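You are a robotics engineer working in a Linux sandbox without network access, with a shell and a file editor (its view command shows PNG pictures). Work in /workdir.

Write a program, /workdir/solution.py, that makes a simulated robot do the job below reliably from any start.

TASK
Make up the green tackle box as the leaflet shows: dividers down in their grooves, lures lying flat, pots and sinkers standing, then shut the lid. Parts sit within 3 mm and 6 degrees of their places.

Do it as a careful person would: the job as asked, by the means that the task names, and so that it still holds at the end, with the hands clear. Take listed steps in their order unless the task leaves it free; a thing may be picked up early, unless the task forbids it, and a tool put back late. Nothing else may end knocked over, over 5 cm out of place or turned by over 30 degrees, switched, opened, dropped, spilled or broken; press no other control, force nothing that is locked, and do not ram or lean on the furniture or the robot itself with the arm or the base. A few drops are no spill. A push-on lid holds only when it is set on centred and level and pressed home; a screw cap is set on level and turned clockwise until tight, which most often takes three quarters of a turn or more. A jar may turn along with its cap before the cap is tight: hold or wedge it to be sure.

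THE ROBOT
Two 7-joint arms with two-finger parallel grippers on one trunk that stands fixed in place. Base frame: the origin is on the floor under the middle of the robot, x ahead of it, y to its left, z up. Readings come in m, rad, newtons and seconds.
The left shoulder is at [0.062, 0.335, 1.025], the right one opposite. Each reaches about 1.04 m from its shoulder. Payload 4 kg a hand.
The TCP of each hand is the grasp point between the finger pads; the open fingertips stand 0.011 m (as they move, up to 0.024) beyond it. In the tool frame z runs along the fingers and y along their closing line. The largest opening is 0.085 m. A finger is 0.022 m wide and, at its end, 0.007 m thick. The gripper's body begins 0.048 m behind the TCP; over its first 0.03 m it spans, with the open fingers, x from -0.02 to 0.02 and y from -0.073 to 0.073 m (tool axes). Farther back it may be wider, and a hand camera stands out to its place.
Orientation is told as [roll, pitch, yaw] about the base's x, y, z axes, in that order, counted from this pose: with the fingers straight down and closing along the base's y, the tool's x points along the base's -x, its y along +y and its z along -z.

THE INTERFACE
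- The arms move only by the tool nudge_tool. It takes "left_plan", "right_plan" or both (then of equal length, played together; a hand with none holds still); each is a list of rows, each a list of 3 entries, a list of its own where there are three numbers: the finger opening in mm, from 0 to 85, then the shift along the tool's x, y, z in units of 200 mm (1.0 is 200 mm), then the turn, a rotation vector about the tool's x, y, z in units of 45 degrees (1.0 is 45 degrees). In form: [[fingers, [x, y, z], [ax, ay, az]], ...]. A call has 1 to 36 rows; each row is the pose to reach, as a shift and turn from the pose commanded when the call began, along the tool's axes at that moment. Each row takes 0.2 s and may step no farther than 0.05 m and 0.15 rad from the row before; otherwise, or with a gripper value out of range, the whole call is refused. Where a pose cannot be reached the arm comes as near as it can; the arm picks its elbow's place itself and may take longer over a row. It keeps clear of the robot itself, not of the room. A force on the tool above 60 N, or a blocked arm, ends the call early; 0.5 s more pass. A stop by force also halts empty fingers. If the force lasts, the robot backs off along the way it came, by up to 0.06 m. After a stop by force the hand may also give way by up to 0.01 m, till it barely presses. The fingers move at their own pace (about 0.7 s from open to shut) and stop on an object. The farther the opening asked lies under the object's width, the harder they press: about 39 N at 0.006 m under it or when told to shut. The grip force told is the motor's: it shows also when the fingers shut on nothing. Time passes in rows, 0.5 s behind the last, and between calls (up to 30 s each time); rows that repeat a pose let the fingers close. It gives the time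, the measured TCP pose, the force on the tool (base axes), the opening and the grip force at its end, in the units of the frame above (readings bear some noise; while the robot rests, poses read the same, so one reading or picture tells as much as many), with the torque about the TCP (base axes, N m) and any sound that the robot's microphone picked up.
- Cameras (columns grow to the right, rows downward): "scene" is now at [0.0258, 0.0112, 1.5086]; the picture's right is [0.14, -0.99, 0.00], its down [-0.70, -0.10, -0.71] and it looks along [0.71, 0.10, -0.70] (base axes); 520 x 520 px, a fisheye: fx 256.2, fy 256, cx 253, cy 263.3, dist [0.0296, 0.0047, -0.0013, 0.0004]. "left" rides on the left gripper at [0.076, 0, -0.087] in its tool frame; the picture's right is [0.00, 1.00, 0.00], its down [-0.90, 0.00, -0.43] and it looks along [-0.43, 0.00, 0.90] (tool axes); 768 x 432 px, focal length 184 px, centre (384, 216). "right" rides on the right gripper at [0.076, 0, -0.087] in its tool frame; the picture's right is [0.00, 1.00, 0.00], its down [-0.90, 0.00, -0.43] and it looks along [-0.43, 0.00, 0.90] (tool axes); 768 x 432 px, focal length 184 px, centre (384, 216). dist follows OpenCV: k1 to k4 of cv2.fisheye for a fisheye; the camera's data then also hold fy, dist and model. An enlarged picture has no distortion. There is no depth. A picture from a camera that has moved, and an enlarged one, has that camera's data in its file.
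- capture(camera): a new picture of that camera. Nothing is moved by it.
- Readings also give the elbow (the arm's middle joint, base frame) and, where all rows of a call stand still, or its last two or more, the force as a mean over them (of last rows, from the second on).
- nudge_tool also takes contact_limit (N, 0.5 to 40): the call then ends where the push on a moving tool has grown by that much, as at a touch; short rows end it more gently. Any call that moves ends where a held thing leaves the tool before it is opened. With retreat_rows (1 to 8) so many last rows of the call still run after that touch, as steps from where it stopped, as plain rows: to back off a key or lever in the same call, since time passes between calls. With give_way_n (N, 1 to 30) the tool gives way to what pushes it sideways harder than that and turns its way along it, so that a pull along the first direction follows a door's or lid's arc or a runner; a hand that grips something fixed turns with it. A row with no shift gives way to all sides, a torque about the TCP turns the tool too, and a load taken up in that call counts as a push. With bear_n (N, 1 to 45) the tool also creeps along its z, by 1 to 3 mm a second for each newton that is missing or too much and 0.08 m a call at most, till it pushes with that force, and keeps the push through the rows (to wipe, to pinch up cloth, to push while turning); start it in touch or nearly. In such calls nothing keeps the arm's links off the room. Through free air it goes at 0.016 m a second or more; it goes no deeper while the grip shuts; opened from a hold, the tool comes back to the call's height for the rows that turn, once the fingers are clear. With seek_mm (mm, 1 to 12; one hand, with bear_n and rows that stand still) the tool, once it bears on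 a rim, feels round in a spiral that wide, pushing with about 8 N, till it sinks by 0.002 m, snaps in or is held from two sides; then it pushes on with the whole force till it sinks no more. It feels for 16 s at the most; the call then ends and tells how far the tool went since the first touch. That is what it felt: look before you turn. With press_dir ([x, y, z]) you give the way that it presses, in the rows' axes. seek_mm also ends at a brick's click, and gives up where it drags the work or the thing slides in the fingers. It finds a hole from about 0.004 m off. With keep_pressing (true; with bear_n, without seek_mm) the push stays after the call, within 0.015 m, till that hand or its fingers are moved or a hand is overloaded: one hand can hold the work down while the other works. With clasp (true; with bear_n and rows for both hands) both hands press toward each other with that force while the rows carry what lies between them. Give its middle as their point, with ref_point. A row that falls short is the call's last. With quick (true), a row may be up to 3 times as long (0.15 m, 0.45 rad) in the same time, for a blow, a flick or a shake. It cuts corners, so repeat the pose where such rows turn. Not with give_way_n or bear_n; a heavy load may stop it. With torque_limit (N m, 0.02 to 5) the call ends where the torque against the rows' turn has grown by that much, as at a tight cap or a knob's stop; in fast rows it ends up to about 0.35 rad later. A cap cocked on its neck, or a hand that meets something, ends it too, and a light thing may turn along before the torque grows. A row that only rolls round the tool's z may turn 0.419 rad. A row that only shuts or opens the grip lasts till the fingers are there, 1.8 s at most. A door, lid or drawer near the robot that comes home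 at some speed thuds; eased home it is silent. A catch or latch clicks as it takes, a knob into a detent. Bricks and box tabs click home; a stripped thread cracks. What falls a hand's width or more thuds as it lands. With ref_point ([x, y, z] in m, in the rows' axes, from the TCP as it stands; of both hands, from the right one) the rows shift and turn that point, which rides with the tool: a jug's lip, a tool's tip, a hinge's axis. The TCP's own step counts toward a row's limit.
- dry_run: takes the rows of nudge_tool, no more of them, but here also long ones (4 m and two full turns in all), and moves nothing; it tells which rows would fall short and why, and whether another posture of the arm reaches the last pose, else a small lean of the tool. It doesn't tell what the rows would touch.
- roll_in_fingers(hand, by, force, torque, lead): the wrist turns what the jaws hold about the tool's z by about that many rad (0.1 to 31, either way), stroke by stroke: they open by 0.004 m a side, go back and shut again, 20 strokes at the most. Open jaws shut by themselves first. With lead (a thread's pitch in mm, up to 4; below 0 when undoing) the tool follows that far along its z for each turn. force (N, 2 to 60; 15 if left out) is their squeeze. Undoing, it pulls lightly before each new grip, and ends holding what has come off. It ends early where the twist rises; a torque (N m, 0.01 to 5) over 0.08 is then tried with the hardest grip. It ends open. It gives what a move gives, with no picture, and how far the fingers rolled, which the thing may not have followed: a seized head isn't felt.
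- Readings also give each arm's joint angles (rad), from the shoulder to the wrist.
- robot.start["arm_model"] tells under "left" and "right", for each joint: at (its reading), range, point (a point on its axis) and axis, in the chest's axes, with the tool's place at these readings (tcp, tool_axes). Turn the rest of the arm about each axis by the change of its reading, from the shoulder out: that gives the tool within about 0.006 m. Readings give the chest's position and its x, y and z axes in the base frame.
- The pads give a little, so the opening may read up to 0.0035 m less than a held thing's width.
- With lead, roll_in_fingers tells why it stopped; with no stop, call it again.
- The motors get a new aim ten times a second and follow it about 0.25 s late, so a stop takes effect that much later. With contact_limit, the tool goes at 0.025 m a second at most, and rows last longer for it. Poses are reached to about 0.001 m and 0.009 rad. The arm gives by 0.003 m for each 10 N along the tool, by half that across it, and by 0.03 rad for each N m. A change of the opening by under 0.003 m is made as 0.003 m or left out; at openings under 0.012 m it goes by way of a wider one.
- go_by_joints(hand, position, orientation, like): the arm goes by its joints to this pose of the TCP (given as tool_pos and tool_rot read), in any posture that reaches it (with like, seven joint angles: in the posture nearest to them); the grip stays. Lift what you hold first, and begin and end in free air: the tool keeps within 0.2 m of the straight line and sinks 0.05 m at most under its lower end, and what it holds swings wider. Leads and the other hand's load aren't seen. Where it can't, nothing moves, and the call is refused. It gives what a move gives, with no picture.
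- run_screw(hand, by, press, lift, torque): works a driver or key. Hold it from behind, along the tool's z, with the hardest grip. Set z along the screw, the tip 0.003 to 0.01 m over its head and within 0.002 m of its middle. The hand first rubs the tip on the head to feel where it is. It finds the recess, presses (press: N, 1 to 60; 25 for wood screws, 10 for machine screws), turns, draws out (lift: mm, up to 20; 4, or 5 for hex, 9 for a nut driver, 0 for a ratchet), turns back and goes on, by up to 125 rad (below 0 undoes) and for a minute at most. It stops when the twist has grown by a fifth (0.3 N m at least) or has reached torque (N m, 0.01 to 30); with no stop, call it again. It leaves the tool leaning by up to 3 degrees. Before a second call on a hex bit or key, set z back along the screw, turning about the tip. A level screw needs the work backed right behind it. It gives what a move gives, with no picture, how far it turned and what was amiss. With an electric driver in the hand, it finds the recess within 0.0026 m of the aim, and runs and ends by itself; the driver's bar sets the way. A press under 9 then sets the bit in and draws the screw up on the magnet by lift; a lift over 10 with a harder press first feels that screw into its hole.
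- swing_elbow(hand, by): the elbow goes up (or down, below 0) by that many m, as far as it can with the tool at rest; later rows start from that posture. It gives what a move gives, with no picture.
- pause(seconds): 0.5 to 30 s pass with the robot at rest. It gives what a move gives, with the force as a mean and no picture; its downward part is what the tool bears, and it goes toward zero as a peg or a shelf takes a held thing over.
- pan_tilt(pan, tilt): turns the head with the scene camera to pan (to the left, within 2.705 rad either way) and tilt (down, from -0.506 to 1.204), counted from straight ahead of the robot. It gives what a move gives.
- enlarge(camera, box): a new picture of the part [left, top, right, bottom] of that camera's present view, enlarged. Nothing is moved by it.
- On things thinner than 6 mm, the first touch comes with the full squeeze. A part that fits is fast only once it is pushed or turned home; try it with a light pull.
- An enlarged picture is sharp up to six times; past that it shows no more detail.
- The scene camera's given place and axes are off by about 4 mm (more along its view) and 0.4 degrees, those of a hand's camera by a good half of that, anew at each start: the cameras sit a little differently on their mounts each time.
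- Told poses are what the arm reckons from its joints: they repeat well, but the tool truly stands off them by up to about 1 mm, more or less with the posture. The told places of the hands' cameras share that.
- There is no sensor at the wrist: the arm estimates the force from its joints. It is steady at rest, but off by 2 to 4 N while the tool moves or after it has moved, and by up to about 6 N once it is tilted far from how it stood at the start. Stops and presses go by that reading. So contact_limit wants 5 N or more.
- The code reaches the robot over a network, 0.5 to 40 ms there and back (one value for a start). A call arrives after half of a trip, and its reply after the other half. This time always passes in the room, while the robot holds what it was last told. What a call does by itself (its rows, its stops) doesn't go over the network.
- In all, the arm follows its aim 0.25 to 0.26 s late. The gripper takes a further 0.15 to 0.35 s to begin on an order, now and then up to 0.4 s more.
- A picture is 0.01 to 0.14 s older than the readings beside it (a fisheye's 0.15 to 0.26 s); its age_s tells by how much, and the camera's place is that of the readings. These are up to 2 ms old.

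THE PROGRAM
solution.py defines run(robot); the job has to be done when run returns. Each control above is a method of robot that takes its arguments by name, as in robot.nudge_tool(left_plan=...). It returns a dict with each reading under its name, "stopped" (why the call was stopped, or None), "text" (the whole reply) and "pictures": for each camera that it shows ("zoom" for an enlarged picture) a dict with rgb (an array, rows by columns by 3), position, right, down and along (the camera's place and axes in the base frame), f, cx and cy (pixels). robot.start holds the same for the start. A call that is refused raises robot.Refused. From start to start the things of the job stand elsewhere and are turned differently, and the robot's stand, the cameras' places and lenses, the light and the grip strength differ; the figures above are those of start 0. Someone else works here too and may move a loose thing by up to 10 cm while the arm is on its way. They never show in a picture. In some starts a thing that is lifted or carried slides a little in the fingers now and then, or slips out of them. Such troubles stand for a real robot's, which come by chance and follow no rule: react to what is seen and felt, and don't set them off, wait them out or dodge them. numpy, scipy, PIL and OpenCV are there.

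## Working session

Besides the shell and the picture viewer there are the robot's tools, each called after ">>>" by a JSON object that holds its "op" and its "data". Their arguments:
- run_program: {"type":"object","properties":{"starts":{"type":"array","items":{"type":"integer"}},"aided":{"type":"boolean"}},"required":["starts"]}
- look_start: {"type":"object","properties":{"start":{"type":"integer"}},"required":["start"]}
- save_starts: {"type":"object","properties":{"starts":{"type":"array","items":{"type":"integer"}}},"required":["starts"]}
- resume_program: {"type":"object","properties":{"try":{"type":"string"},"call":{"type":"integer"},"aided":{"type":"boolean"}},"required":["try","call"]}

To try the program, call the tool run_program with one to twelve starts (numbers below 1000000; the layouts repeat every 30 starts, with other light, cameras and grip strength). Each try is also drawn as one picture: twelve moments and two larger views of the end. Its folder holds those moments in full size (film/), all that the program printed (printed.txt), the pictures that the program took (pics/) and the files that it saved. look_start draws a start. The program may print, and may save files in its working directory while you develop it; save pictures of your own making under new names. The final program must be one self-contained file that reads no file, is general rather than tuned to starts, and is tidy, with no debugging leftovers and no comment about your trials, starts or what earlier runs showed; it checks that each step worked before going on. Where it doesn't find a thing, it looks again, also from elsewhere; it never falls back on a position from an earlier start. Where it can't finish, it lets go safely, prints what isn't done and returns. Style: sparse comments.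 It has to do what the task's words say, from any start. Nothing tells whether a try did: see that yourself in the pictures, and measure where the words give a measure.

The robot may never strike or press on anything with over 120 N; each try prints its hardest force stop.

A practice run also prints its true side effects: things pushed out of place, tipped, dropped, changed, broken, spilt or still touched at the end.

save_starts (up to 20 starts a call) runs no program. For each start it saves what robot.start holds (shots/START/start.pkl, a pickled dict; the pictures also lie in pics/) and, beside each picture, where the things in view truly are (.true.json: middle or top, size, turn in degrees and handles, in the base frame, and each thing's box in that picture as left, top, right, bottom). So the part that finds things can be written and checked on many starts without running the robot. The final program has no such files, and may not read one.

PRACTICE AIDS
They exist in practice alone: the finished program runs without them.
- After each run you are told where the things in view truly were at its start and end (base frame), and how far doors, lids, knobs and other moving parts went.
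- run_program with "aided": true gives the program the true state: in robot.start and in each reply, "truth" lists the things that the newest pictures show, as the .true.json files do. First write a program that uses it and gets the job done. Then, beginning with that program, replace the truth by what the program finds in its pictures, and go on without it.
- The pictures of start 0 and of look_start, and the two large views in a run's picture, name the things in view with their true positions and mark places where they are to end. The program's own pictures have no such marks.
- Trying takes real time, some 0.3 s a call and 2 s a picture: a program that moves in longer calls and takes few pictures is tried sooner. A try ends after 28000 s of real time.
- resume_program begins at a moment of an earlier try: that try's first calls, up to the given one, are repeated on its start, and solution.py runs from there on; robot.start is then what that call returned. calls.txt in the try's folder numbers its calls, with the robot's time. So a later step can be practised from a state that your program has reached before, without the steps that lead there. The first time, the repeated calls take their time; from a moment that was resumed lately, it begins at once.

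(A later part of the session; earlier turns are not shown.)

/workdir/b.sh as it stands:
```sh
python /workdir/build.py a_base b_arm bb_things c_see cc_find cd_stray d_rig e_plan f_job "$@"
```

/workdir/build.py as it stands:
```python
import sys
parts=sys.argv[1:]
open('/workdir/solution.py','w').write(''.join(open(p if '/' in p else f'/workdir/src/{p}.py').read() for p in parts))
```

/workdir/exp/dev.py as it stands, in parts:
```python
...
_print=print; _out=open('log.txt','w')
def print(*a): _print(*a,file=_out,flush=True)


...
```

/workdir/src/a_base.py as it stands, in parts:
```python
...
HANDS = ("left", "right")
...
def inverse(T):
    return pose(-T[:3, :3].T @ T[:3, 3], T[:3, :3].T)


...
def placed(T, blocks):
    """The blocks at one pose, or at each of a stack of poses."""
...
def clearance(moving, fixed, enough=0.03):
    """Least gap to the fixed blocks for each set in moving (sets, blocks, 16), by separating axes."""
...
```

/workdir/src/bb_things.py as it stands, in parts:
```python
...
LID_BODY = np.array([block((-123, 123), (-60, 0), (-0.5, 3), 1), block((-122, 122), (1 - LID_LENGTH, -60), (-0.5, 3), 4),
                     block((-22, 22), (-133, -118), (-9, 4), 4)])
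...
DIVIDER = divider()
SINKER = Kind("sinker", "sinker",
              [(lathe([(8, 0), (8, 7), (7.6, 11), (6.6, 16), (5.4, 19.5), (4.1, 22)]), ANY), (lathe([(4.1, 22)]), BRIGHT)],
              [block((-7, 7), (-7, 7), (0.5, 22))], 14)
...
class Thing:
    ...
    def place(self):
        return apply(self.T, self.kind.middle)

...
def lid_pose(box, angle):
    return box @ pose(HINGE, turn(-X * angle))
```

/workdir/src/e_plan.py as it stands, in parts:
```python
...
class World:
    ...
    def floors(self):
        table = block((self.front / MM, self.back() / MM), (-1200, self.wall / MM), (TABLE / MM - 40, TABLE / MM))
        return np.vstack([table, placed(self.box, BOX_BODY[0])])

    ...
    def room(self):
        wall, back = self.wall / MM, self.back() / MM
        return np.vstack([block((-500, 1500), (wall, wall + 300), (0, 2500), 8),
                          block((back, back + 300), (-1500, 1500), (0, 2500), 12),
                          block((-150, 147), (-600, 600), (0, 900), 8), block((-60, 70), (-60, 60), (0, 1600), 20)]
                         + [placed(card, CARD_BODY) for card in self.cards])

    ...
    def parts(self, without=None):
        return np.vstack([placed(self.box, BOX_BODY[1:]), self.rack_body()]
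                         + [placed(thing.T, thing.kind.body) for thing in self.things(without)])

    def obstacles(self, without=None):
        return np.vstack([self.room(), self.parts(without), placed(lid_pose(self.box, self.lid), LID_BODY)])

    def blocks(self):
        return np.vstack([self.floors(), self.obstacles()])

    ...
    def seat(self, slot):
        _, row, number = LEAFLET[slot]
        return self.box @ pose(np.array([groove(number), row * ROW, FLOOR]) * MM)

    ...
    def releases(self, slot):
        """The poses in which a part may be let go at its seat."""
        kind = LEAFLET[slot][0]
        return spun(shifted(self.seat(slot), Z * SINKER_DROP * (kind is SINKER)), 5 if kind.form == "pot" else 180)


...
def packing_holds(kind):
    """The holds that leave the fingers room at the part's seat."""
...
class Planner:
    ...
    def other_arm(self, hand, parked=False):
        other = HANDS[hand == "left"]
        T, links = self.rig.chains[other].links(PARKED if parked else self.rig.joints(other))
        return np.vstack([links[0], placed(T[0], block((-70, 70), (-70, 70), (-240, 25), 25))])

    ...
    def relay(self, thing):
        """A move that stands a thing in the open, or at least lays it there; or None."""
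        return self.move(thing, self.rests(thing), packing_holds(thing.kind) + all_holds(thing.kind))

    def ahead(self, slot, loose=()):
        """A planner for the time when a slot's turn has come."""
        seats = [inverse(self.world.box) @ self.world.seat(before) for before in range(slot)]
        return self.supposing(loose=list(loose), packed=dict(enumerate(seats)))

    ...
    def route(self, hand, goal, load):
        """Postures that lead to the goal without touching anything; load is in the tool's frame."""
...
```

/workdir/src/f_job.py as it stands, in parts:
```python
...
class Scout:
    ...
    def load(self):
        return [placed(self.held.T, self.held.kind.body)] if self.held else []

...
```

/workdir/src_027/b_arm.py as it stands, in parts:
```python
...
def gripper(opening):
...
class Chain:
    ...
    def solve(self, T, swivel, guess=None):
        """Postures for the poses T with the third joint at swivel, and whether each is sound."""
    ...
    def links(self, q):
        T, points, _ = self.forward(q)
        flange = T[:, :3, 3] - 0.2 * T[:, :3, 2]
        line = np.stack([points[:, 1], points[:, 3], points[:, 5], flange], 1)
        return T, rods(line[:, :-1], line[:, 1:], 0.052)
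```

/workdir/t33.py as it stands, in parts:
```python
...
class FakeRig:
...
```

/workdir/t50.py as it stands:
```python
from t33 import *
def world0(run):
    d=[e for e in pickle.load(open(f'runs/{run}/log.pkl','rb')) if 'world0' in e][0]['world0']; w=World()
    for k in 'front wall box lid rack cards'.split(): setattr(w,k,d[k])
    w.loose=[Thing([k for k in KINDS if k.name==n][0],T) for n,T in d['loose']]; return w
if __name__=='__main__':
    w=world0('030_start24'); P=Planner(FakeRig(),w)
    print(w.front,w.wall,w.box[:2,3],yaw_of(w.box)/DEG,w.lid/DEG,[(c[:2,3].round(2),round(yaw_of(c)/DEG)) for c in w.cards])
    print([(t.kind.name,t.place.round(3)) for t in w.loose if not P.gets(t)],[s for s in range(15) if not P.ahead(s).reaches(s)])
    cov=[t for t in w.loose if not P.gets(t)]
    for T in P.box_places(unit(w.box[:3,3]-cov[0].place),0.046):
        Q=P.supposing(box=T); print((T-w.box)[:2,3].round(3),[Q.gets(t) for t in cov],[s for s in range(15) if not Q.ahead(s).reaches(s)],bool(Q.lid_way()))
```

View /workdir/runs/030_start27/film.png

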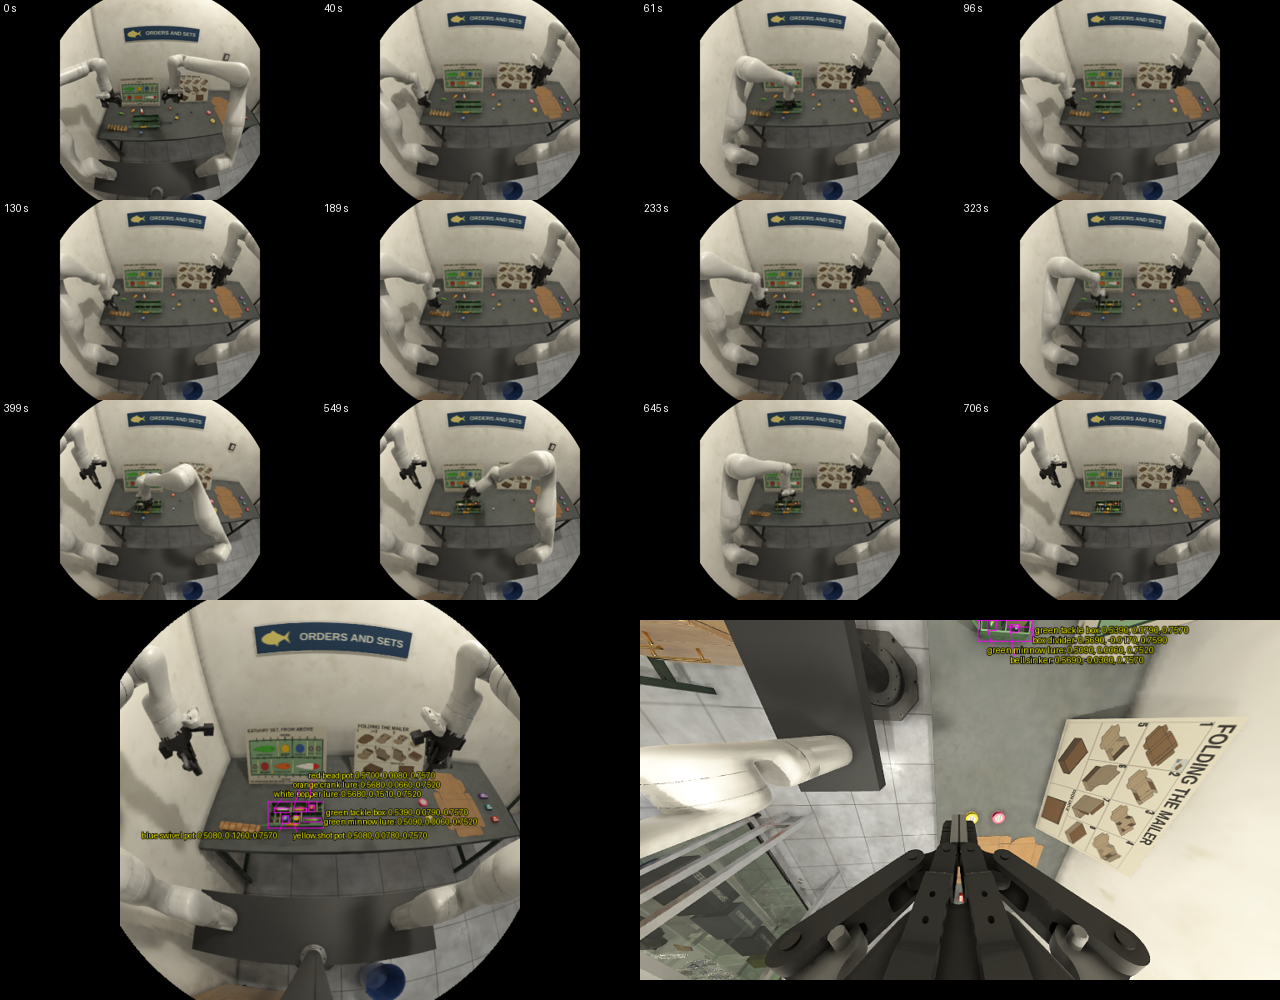

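```bash
cd /workdir && python t50.py; cat shots/24/pics/000_scene.true.json | python -c "
import json,sys
d=json.load(sys.stdin)
for t in (d if isinstance(d,list) else d.get('things',d)): print(t)
" | cut -c1-260; sed -n 105,113p runs/030_start24/calls.txt | cut -c1-500
```

```text
0.3075 0.5050000000000001 [0.46481007 0.06929721] -13.5589880388557 124.47977625887432 [(array([0.72, 0.15]), 5), (array([ 0.74, -0.47]), 0)]
[('divider', array([0.394, 0.192, 0.761])), ('divider', array([0.396, 0.226, 0.761])), ('divider', array([0.397, 0.26 , 0.761]))] [12, 13]
[ 0.022 -0.038] [True, True, True] [12, 13] True
[ 0.    -0.044] [False, False, True] [12, 13] True
[ 0.038 -0.022] [True, True, True] [12, 13] True
[-0.022 -0.038] [False, False, True] [12, 13] True
[0.044 0.   ] [True, True, True] [12, 13] True
{'name': 'green tackle box', 'centre': [0.465, 0.064, 0.757], 'size': [0.246, 0.121, 0.034], 'yaw': -14.0, 'tilt': 0, 'foot_top_z': [0.74, 0.774], 'box': [175, 282, 225, 352]}
{'name': 'box divider', 'centre': [0.404, 0.361, 0.761], 'size': [0.003, 0.055, 0.03], 'yaw': -92.0, 'tilt': 0, 'foot_top_z': [0.746, 0.775], 'box': [114, 333, 122, 351]}
{'name': 'box divider', 'centre': [0.402, 0.327, 0.761], 'size': [0.003, 0.055, 0.03], 'yaw': -92.0, 'tilt': 0, 'foot_top_z': [0.746, 0.775], 'box': [124, 332, 131, 351]}
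{'name': 'box divider', 'centre': [0.401, 0.293, 0.761], 'size': [0.003, 0.055, 0.03], 'yaw': -92.0, 'tilt': 0, 'foot_top_z': [0.746, 0.775], 'box': [133, 331, 140, 350]}
{'name': 'box divider', 'centre': [0.399, 0.259, 0.761], 'size': [0.003, 0.055, 0.03], 'yaw': -92.0, 'tilt': 0, 'foot_top_z': [0.746, 0.775], 'box': [143, 331, 149, 349]}
{'name': 'box divider', 'centre': [0.398, 0.225, 0.761], 'size': [0.003, 0.055, 0.03], 'yaw': -92.0, 'tilt': 0, 'foot_top_z': [0.746, 0.775], 'box': [153, 330, 159, 348]}
{'name': 'box divider', 'centre': [0.397, 0.191, 0.761], 'size': [0.003, 0.055, 0.03], 'yaw': -92.0, 'tilt': 0, 'foot_top_z': [0.746, 0.775], 'box': [163, 329, 168, 348]}
{'name': 'green minnow lure', 'centre': [0.625, 0.379, 0.748], 'size': [0.078, 0.02, 0.016], 'yaw': 178.0, 'tilt': 3, 'foot_top_z': [0.739, 0.757], 'box': [116, 283, 124, 301]}
{'name': 'white popper lure', 'centre': [0.453, 0.435, 0.748], 'size': [0.078, 0.022, 0.017], 'yaw': 37.0, 'tilt': 3, 'foot_top_z': [0.739, 0.758], 'box': [97, 324, 108, 341]}
{'name': 'orange crank lure', 'centre': [0.634, 0.306, 0.748], 'size': [0.054, 0.024, 0.017], 'yaw': 96.0, 'tilt': 3, 'foot_top_z': [0.739, 0.758], 'box': [131, 284, 145, 292]}
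{'name': 'yellow shot pot', 'centre': [0.401, -0.4, 0.753], 'size': [0.028, 0.028, 0.026], 'yaw': -173.0, 'tilt': 0, 'foot_top_z': [0.74, 0.766], 'box': [333, 301, 342, 312]}
{'name': 'blue swivel pot', 'centre': [0.456, -0.06, 0.753], 'size': [0.028, 0.028, 0.026], 'yaw': -114.0, 'tilt': 0, 'foot_top_z': [0.74, 0.766], 'box': [234, 307, 243, 317]}
{'name': 'red bead pot', 'centre': [0.56, -0.122, 0.753], 'size': [0.028, 0.028, 0.026], 'yaw': -127.0, 'tilt': 0, 'foot_top_z': [0.74, 0.766], 'box': [247, 280, 254, 290]}
{'name': 'bell sinker', 'centre': [0.403, -0.289, 0.753], 'size': [0.016, 0.016, 0.027], 'yaw': -37.0, 'tilt': 0, 'foot_top_z': [0.74, 0.767]}
{'name': 'bell sinker', 'centre': [0.611, -0.212, 0.753], 'size': [0.016, 0.016, 0.027], 'yaw': -157.0, 'tilt': 0, 'foot_top_z': [0.74, 0.767]}
{'name': 'bell sinker', 'centre': [0.691, -0.198, 0.753], 'size': [0.016, 0.016, 0.027], 'yaw': -127.0, 'tilt': 0, 'foot_top_z': [0.74, 0.767]}
105 136.4 s nudge_tool
106 137.7 s nudge_tool
107 138.8 s nudge_tool
108 138.8 s enlarge
109 138.9 s enlarge
110 145.3 s go_by_joints
111 147.1 s go_by_joints
112 150.3 s go_by_joints
113 151.6 s go_by_joints
```

```bash
cd /workdir && cat > t51.py <<'E'
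from t50 import *
w=world0('030_start24'); P=Planner(FakeRig(),w)
for s in (12,13):
    Q=P.ahead(s); W=Q.world; fixed=W.obstacles(); hold=packing_holds(SINKER)[0]
    for T in W.releases(s):
        tool=T@hold.tool; g=placed(tool[None],gripper(18))
        print(s,tool[:3,3].round(3),tool[:3,2].round(2),'room',clearance(g,W.room()),'parts',clearance(g,W.parts()),'lid',clearance(g,placed(lid_pose(W.box,W.lid),LID_BODY)))
        for h in HANDS:
            ch=P.rig.chains[h]; q,ok=ch.solve(np.repeat(tool[None],7,0),P.SWIVELS)
            gap=clearance(ch.links(q)[1],np.vstack([fixed,W.floors(),P.other_arm(h,True)]))
            for k in range(7): print('  ',h,q[k].round(2),ok[k],gap[k].round(3))
E
python t51.py
```

```text
12 [0.562 0.076 0.789] [-0.69  0.17 -0.71] room [0.03] parts [0.00074246] lid [0.00644604]
   left [ 0.39  2.64  0.    0.15 -3.11  2.2  -3.  ] False -0.079
   left [-0.04  1.91  0.35  0.32 -1.7   2.21 -2.88] False -0.1
   left [ 0.84  2.61 -0.35  0.15  2.99  2.22 -2.78] False -0.091
   left [ 0.13  1.8   0.7   0.15 -1.35  2.39  3.  ] False -0.068
   left [ 0.89  1.68 -0.7   0.28  1.56  2.14  3.07] False 0.03
   left [ 0.13  1.67  1.1   0.15 -1.62  2.25  3.01] False -0.04
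   left [ 0.72  1.71 -1.1   0.15  1.39  2.37  2.87] False 0.03
   right [ 0.26  1.43  0.    0.4  -0.83  1.71 -3.11] False 0.03
   right [ 0.29  1.9   0.35  0.15 -1.31  2.21  2.53] False -0.064
   right [ 0.89  2.67 -0.35  0.15 -3.12  2.12 -2.43] False -0.1
   right [ 0.26  1.78  0.7   0.15 -1.5   2.07  2.59] False -0.007
   right [ 1.11  2.36 -0.7   0.15 -0.19  3.97  0.89] False -0.083
   right [ 0.18  1.7   1.1   0.15 -1.8   1.98  2.55] False -0.024
   right [ 0.83  1.43 -1.1   0.32  1.44  1.88  3.1 ] False -0.013
12 [0.544 0.08  0.789] [ 0.69 -0.17 -0.71] room [0.03] parts [0.00074246] lid [-0.00001269]
   left [ 0.63  0.79  0.    2.23  2.7   0.68 -3.07] False 0.03
   left [ 0.88  0.82  0.35  2.24 -0.16 -0.6  -0.33] True 0.03
   left [ 0.37  0.84 -0.35  2.22  2.51  0.81 -2.75] True 0.03
   left [ 1.12  0.91  0.7   2.25  0.21 -0.61 -0.82] True 0.03
   left [ 0.14  0.96 -0.7   2.21  2.39  1.   -2.47] True 0.03
   left [ 1.35  1.14  1.1   2.26 -2.53  0.77  1.73] True -0.016
   left [-0.08  1.22 -1.1   2.21  2.34  1.32 -2.14] True 0.03
   right [ 1.04  0.98  0.    1.53  1.21  0.81 -2.23] True 0.03
   right [ 1.24  1.    0.35  1.54  0.9   0.61 -2.06] True 0.012
   right [ 0.84  1.02 -0.35  1.52  1.44  1.03 -2.31] True 0.03
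   right [ 1.43  1.08  0.7   1.55  0.36  0.46 -1.66] True -0.038
   right [ 0.66  1.12 -0.7   1.51  1.65  1.28 -2.31] True 0.03
   right [ 1.6   1.26  1.1   1.55 -0.53  0.49 -0.95] True -0.085
   right [ 0.5   1.32 -1.1   1.5   1.91  1.6  -2.25] True 0.03
13 [0.586 0.07  0.789] [-0.69  0.17 -0.71] room [0.02874887] parts [0.00076368] lid [0.00958784]
   left [ 0.39  2.41  0.    0.15 -3.15  2.48 -2.88] False -0.065
   left [-0.06  2.22  0.35  0.15 -2.17  2.15  3.13] False -0.12
   left [ 0.84  2.61 -0.35  0.15  2.99  2.2  -2.79] False -0.091
   left [ 0.07  1.79  0.7   0.15 -1.33  2.26  3.04] False -0.072
   left [ 0.87  1.7  -0.7   0.38  1.69  2.12  3.09] False 0.03
   left [ 0.05  1.68  1.1   0.15 -1.65  2.19  3.04] False -0.049
   left [ 0.77  1.7  -1.1   0.15  1.41  2.27  2.87] False 0.03
   right [ 0.03  1.75  0.    0.86 -1.44  1.83 -2.37] False -0.115
   right [ 0.23  1.92  0.35  0.15 -1.3   2.11  2.62] False -0.083
   right [ 0.89  2.65 -0.35  0.15 -3.21  2.22 -2.4 ] False -0.098
   right [ 0.2   1.82  0.7   0.15 -1.52  2.07  2.65] False -0.034
   right [ 1.03  2.27 -0.7   0.15  3.02  2.5  -2.09] False -0.064
   right [ 0.19  1.68  1.1   0.15 -1.75  1.97  2.67] False -0.012
   right [ 0.79  1.41 -1.1   0.46  1.5   1.83 -3.13] False -0.006
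13 [0.568 0.075 0.789] [ 0.69 -0.17 -0.71] room [0.03] parts [0.00094368] lid [-0.00001269]
   left [ 0.6   0.8   0.    2.16  2.69  0.62 -3.03] False 0.03
   left [ 0.85  0.83  0.35  2.17 -0.14 -0.55 -0.32] True 0.03
   left [ 0.35  0.85 -0.35  2.15  2.49  0.75 -2.69] True 0.03
   left [ 1.09  0.92  0.7   2.18  0.26 -0.56 -0.86] True 0.03
   left [ 0.12  0.97 -0.7   2.14  2.37  0.95 -2.4 ] True 0.03
   left [ 1.32  1.15  1.1   2.18 -2.48  0.74  1.68] True -0.007
   left [-0.09  1.23 -1.1   2.13  2.33  1.26 -2.07] True 0.03
   right [ 0.99  0.99  0.    1.5   1.22  0.79 -2.19] True 0.03
   right [ 1.19  1.01  0.35  1.51  0.89  0.59 -2.02] True 0.024
   right [ 0.8   1.03 -0.35  1.49  1.45  1.01 -2.26] True 0.03
   right [ 1.38  1.09  0.7   1.51  0.34  0.45 -1.62] True -0.024
   right [ 0.62  1.13 -0.7   1.48  1.67  1.26 -2.27] True 0.03
   right [ 1.55  1.27  1.1   1.52 -0.56  0.49 -0.9 ] True -0.068
   right [ 0.47  1.33 -1.1   1.47  1.93  1.57 -2.2 ] True 0.03
```

View /workdir/runs/030_start24/film.png

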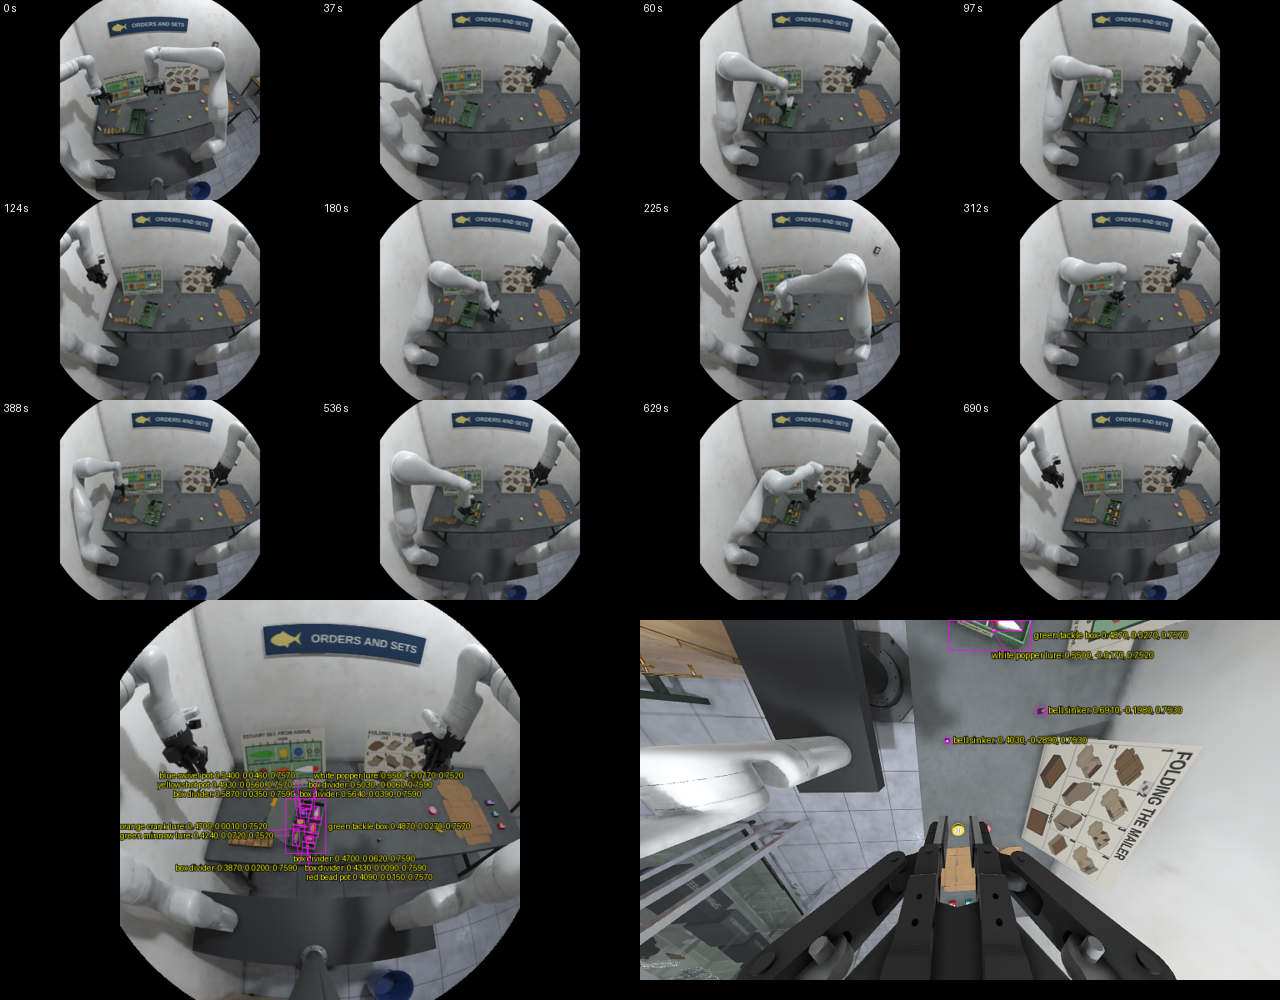

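```bash
cd /workdir && cat runs/030_start24/printed.txt | head -20; grep -ho "lid [0-9]*" runs/0[23]*/log.txt | sort | uniq -c; grep -l "passed its limit\|leant" runs/0[23]*/log.txt; grep -h "passed its limit\|leant" runs/0[23]*/log.txt | grep -v Looking | cut -c1-200; cat > t52.py <<'E'
from t50 import *
L=pickle.load(open('runs/030_start24/log.pkl','rb'))
for e in L:
    if 'read' in e and 105<=e['n']<=126: print(e['n'],e['cam'],e['by'],np.round(e['read']['left_joint angles'],2),e['read']['left_tool_pos'],e['read']['left_elbow'],e['read']['left_width'])
E
python t52.py; sed -n '/^\[109/,/^\[131/p' runs/030_start24/log.txt
```

```text
      4 lid 
      1 lid 0
      1 lid 123
      5 lid 124
     60 lid 125
     26 lid 126
      9 lid 127
runs/022_start9/log.txt
runs/027_start1/log.txt
runs/030_start24/log.txt
   [407 390s] the left forearm leant on something, up to 50 N | stops so far: 1 | stopped in row 4 (left hand): the arm was blocked; the commanded pose is now the measured one
   [408 391s] the left forearm leant on something, up to 50 N | hardest press of base, trunk or arm so far: 40 N | stops so far: 2 | stopped in row 5 (left hand): the arm was blocked (forearm on somet
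   [410 392s] the left forearm leant on something, up to 8 N | hardest press of base, trunk or arm so far: 40 N | stops so far: 2
   [411 393s] the left forearm leant on something, up to 24 N | hardest press of base, trunk or arm so far: 40 N | stops so far: 3 | stopped in row 2 (left hand): the arm was blocked; the commanded po
   [412 395s] the left forearm leant on something, up to 6 N | hardest press of base, trunk or arm so far: 40 N | stops so far: 3
   [422 404s] the left forearm leant on something, up to 15 N | hardest press of base, trunk or arm so far: 40 N | stops so far: 4 | stopped in row 4 (left hand): the arm was blocked; the commanded po
   [423 406s] the left forearm leant on something, up to 9 N | hardest press of base, trunk or arm so far: 40 N | stops so far: 4 | stopped in row 5 (left hand): the force on the tool changed by as mu
   [425 407s] the left forearm leant on something, up to 4 N | hardest press of base, trunk or arm so far: 40 N | stops so far: 4
   [426 408s] the left forearm leant on something, up to 17 N | hardest press of base, trunk or arm so far: 40 N | stops so far: 5 | stopped in row 2 (left hand): the arm was blocked; the commanded po
   [427 410s] the left forearm leant on something, up to 6 N | hardest press of base, trunk or arm so far: 40 N | stops so far: 5
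   [441 422s] the left forearm leant on something, up to 78 N | hardest press of base, trunk or arm so far: 40 N | stops so far: 6 | stopped in row 6 (left hand): the arm was blocked; the commanded po
   [442 422s] the left forearm leant on something, up to 33 N | hardest press of base, trunk or arm so far: 40 N | stops so far: 7 | stopped in row 2 (left hand): the arm was blocked; the commanded po
   [444 424s] the left forearm leant on something, up to 6 N | hardest press of base, trunk or arm so far: 40 N | stops so far: 7
   [445 424s] the left forearm leant on something, up to 23 N | hardest press of base, trunk or arm so far: 40 N | stops so far: 8 | stopped in row 2 (left hand): the arm was blocked; the commanded po
   [446 426s] the left forearm leant on something, up to 4 N | hardest press of base, trunk or arm so far: 40 N | stops so far: 8
   [769 1238s] stops so far: 1, the hardest at 60 N | stopped in row 1 (right hand): the force on the tool passed its limit at 60 N (the readings are from after the stop); the commanded pose is now th
   [111 147s] stopped (left hand): the force on the tool passed its limit at 61 N (the readings are from after the stop)
108 left ['see_box', 'verify', 'put'] [ 0.57  0.84 -0.04  1.23  0.25  1.16  1.12] [0.5651, 0.0666, 0.8543] [0.3271, 0.1659, 1.3061] 0.0099
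109 left ['see', 'g', 'verify'] [ 0.57  0.84 -0.04  1.23  0.25  1.16  1.12] [0.5651, 0.0666, 0.8543] [0.3271, 0.1659, 1.3061] 0.0099
114 scene ['scan', 'survey', 'g'] [ 0.06 -0.    0.06  1.46  0.    1.6   1.6 ] [0.4003, 0.3285, 1.1753] [0.0578, 0.3351, 1.446] 0.0081
115 scene ['scan', 'survey', 'g'] [ 0.06 -0.    0.06  1.46  0.    1.6   1.6 ] [0.4003, 0.3285, 1.1753] [0.0578, 0.3351, 1.446] 0.0081
116 scene ['scan', 'survey', 'g'] [ 0.06 -0.    0.06  1.46  0.    1.6   1.6 ] [0.4003, 0.3285, 1.1753] [0.0578, 0.3351, 1.446] 0.0081
117 scene ['scan', 'survey', 'g'] [ 0.06 -0.    0.06  1.46  0.    1.6   1.6 ] [0.4003, 0.3285, 1.1753] [0.0578, 0.3351, 1.446] 0.0081
118 scene ['scan', 'survey', 'g'] [ 0.06 -0.    0.06  1.46  0.    1.6   1.6 ] [0.4003, 0.3285, 1.1753] [0.0578, 0.3351, 1.446] 0.0081
119 scene ['scan', 'survey', 'g'] [ 0.06 -0.    0.06  1.46  0.    1.6   1.6 ] [0.4003, 0.3285, 1.1753] [0.0578, 0.3351, 1.446] 0.0081
123 left ['see_rack', 'take', 'g'] [ 0.05  0.49  0.29  2.16 -0.88  0.88  2.54] [0.3978, 0.2317, 0.8532] [0.2611, 0.325, 1.3939] 0.0725
124 left ['see', 'g', 'take'] [ 0.05  0.49  0.29  2.16 -0.88  0.88  2.54] [0.3978, 0.2317, 0.8532] [0.2611, 0.325, 1.3939] 0.0725
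126 left ['see', 'g', 'take'] [ 0.    0.61  0.23  2.18 -0.99  0.79  2.69] [0.3979, 0.2316, 0.8071] [0.3039, 0.334, 1.368] 0.0725
[109 139s] take divider@[0.398 0.224 0.761] left p2.0 w55 o72 lean30
   [111 147s] stopped (left hand): the force on the tool passed its limit at 61 N (the readings are from after the stop)
Looking again: stopped (left hand): the force on the tool passed its limit at 61 N (the readings are from after the stop); the commanded pose is now the measured one
[111 147s] survey
      stock True missing [] lid 124 whi0.95 ora0.89 gre0.87 red0.87 yel0.82 blu0.86 sin0.90 sin0.79 sin0.76
[119 152s] take divider@[0.398 0.224 0.761] left p2.2 w55 o72 lean30
      see q0.73 [-0.3 -0.2] t0
      see q0.61 [-0.2 -0.8] t0
[131 172s] put left p0.2 w55 o64 lean30
```

```bash
cd /workdir && cat > exp/x.py <<'E'

def main(robot):
    r=robot.r.start
    print({k:v for k,v in r.items() if k not in('pictures','truth','arm_model')})
def run(robot):
    r=robot.start
    _print({k:v for k,v in r.items() if k not in('pictures','truth','arm_model')})
    robot.capture(camera='scene'); robot.capture(camera='left')
E
sh b.sh exp/dev.py exp/x.py; cat > t53.py <<'E'
from t50 import *
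w=world0('030_start24'); rig=FakeRig(); P=Planner(rig,w)
rig.q['left']=np.array([ 0.57,0.84,-0.04,1.23,0.25,1.16,1.12]); rig.width=lambda h:10
D=sorted([t for t in w.loose if t.kind is DIVIDER],key=lambda t:-t.place[1])
for s in range(3): w.loose.remove(D[s]); w.packed[s]=inverse(w.box)@w.seat(s)
m=P.relay(D[4]); print(D[4].place,m.price,m.pick.q.round(2))
R=P.route('left',m.pick.q,[]); print(np.round(R,2))
ch=rig.chains['left']
for a,b in itertools.pairwise([rig.q['left']]+R):
  for s in np.linspace(0,1,9):
    T,l=ch.links(a+s*(b-a)); print(T[0,:3,3].round(3),clearance(placed(T,gripper(10)),w.blocks(),0.2).round(3),clearance(l,w.blocks(),0.2).round(3))
E
python t53.py
```

```text
[0.39561868 0.22559851 0.76075   ] 2.922624516560428 [-0.16  0.47  0.    2.16 -0.77  0.78  2.39]
[[-0.16  0.1   0.08  2.13 -0.77  0.78  2.39]
 [-0.16  0.47  0.    2.16 -0.77  0.78  2.39]]
[0.564 0.065 0.853] [0.053] [0.065]
[0.549 0.098 0.87 ] [0.038] [0.065]
[0.534 0.127 0.888] [0.029] [0.065]
[0.518 0.153 0.906] [0.016] [0.065]
[0.503 0.177 0.925] [0.01] [0.065]
[0.49  0.199 0.943] [0.022] [0.065]
[0.478 0.221 0.96 ] [0.044] [0.065]
[0.466 0.243 0.976] [0.067] [0.065]
[0.454 0.266 0.99 ] [0.091] [0.051]
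[0.454 0.266 0.99 ] [0.091] [0.051]
[0.449 0.262 0.972] [0.076] [0.052]
[0.444 0.257 0.954] [0.06] [0.053]
[0.438 0.252 0.937] [0.042] [0.054]
[0.431 0.247 0.92 ] [0.024] [0.056]
[0.424 0.243 0.903] [0.007] [0.057]
[0.415 0.238 0.887] [-0.007] [0.059]
[0.406 0.233 0.872] [-0.006] [0.061]
[0.396 0.227 0.857] [-0.006] [0.063]
```

>>> {"op": "resume_program", "data": {"try": "030_start24", "call": 111}}

```text
start 24: the program ran to its end; ended at 147 s after 2 calls; force stops 1, the hardest at 61 N; side effects: none; picture: runs/033_start24/film.png
truly, at the start (base frame, m): green tackle box middle [0.465, 0.064, 0.757], turned -14.0 degrees; box divider middle [0.404, 0.361, 0.761], turned -92.0 degrees; box divider middle [0.402, 0.327, 0.761], turned -92.0 degrees; box divider middle [0.401, 0.293, 0.761], turned -92.0 degrees; box divider middle [0.399, 0.259, 0.761], turned -92.0 degrees; box divider middle [0.398, 0.225, 0.761], turned -92.0 degrees; box divider middle [0.397, 0.191, 0.761], turned -92.0 degrees; green minnow lure middle [0.625, 0.379, 0.748], turned 178.0 degrees; white popper lure middle [0.453, 0.435, 0.748], turned 37.0 degrees; orange crank lure middle [0.634, 0.306, 0.748], turned 96.0 degrees; yellow shot pot middle [0.401, -0.4, 0.753], turned -173.0 degrees; blue swivel pot middle [0.456, -0.06, 0.753], turned -114.0 degrees; red bead pot middle [0.56, -0.122, 0.753], turned -127.0 degrees; bell sinker middle [0.403, -0.289, 0.753], turned -37.0 degrees; bell sinker middle [0.611, -0.212, 0.753], turned -157.0 degrees; bell sinker middle [0.691, -0.198, 0.753], turned -127.0 degrees
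truly, at the end (base frame, m): green tackle box middle [0.466, 0.064, 0.757], turned -14.0 degrees; box divider middle [0.45, 0.099, 0.759], turned 166.0 degrees; box divider middle [0.543, 0.076, 0.759], turned 167.0 degrees; box divider middle [0.566, 0.071, 0.759], turned 166.0 degrees; box divider middle [0.399, 0.259, 0.761], turned -92.0 degrees; box divider middle [0.398, 0.225, 0.761], turned -92.0 degrees; box divider middle [0.397, 0.191, 0.761], turned -92.0 degrees; green minnow lure middle [0.625, 0.379, 0.748], turned 178.0 degrees; white popper lure middle [0.453, 0.435, 0.748], turned 37.0 degrees; orange crank lure middle [0.634, 0.306, 0.748], turned 96.0 degrees; yellow shot pot middle [0.401, -0.4, 0.753], turned -173.0 degrees; blue swivel pot middle [0.456, -0.06, 0.753], turned -114.0 degrees; red bead pot middle [0.56, -0.122, 0.753], turned -127.0 degrees; bell sinker middle [0.403, -0.289, 0.753], turned -37.0 degrees; bell sinker middle [0.611, -0.212, 0.753], turned -157.0 degrees; bell sinker middle [0.691, -0.198, 0.753], turned -127.0 degrees
{'stopped': 'stopped (left hand): the force on the tool passed its limit at 61 N (the readings are from after the stop); the commanded pose is now the measured one', 'text': 't: 147.1\nleft_tool_pos: [0.4156, 0.2533, 0.8738]\nleft_tool_rot: [-0.056, 0.518, 1.533]\nleft_force: [-0.8, -1.2, 1.1]\nleft_torque: [0.39, -0.14, -0.14]\nleft_width: 0.0081\nleft_grip_force: 0.1\nleft_joint angles: [-0.237, 0.443, -0.017, 2.119, -0.735, 0.81, 2.393]\nleft_elbow: [0.2341, 0.3781, 1.4051]\nright_tool_pos: [0.4004, -0.3286, 1.1754]\nright_tool_rot: [0.091, -0.003, -1.541]\nright_force: [-1.8, 0.8, 1.2]\nright_torque: [-0.25, -0.21, -0.04]\nright_width: 0.02\nright_grip_force: 0.0\nright_joint angles: [-0.047, 0.002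, -0.049, 1.447, 0.002, 1.602, 1.599]\nright_elbow: [0.0611, -0.335, 1.4459]\nchest position: [-0.0001, -0.0002, 1.0247]\nchest axes: [[1.0, -0.0001, 0.0001], [0.0001, 1.0, 0.0], [-0.0001, 0.0, 1.0]]\nhead pan, tilt: [0.0, 0.899]\nstops so far: 1, the hardest at 61 N\nstopped (left hand): the force on the tool passed its limit at 61 N (the readings are from after the stop); the commanded pose is now the measured one', 't': 147.1, 'left_tool_pos': [0.4156, 0.2533, 0.8738], 'left_tool_rot': [-0.056, 0.518, 1.533], 'left_force': [-0.8, -1.2, 1.1], 'left_torque': [0.39, -0.14, -0.14], 'left_width': 0.0081, 'left_grip_force': 0.1, 'left_joint angles': [-0.237, 0.443, -0.017, 2.119, -0.735, 0.81, 2.393], 'left_elbow': [0.2341, 0.3781, 1.4051], 'right_tool_pos': [0.4004, -0.3286, 1.1754], 'right_tool_rot': [0.091, -0.003, -1.541], 'right_force': [-1.8, 0.8, 1.2], 'right_torque': [-0.25, -0.21, -0.04], 'right_width': 0.02, 'right_grip_force': 0.0, 'right_joint angles': [-0.047, 0.002, -0.049, 1.447, 0.002, 1.602, 1.599], 'right_elbow': [0.0611, -0.335, 1.4459], 'chest position': [-0.0001, -0.0002, 1.0247], 'chest axes': [[1.0, -0.0001, 0.0001], [0.0001, 1.0, 0.0], [-0.0001, 0.0, 1.0]], 'head pan, tilt': [0.0, 0.899], 'stops so far': '1, the hardest at 61 N', 'stopped (left hand)': 'the force on the tool passed its limit at 61 N (the readings are from after the stop); the commanded pose is now the measured one'}
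```

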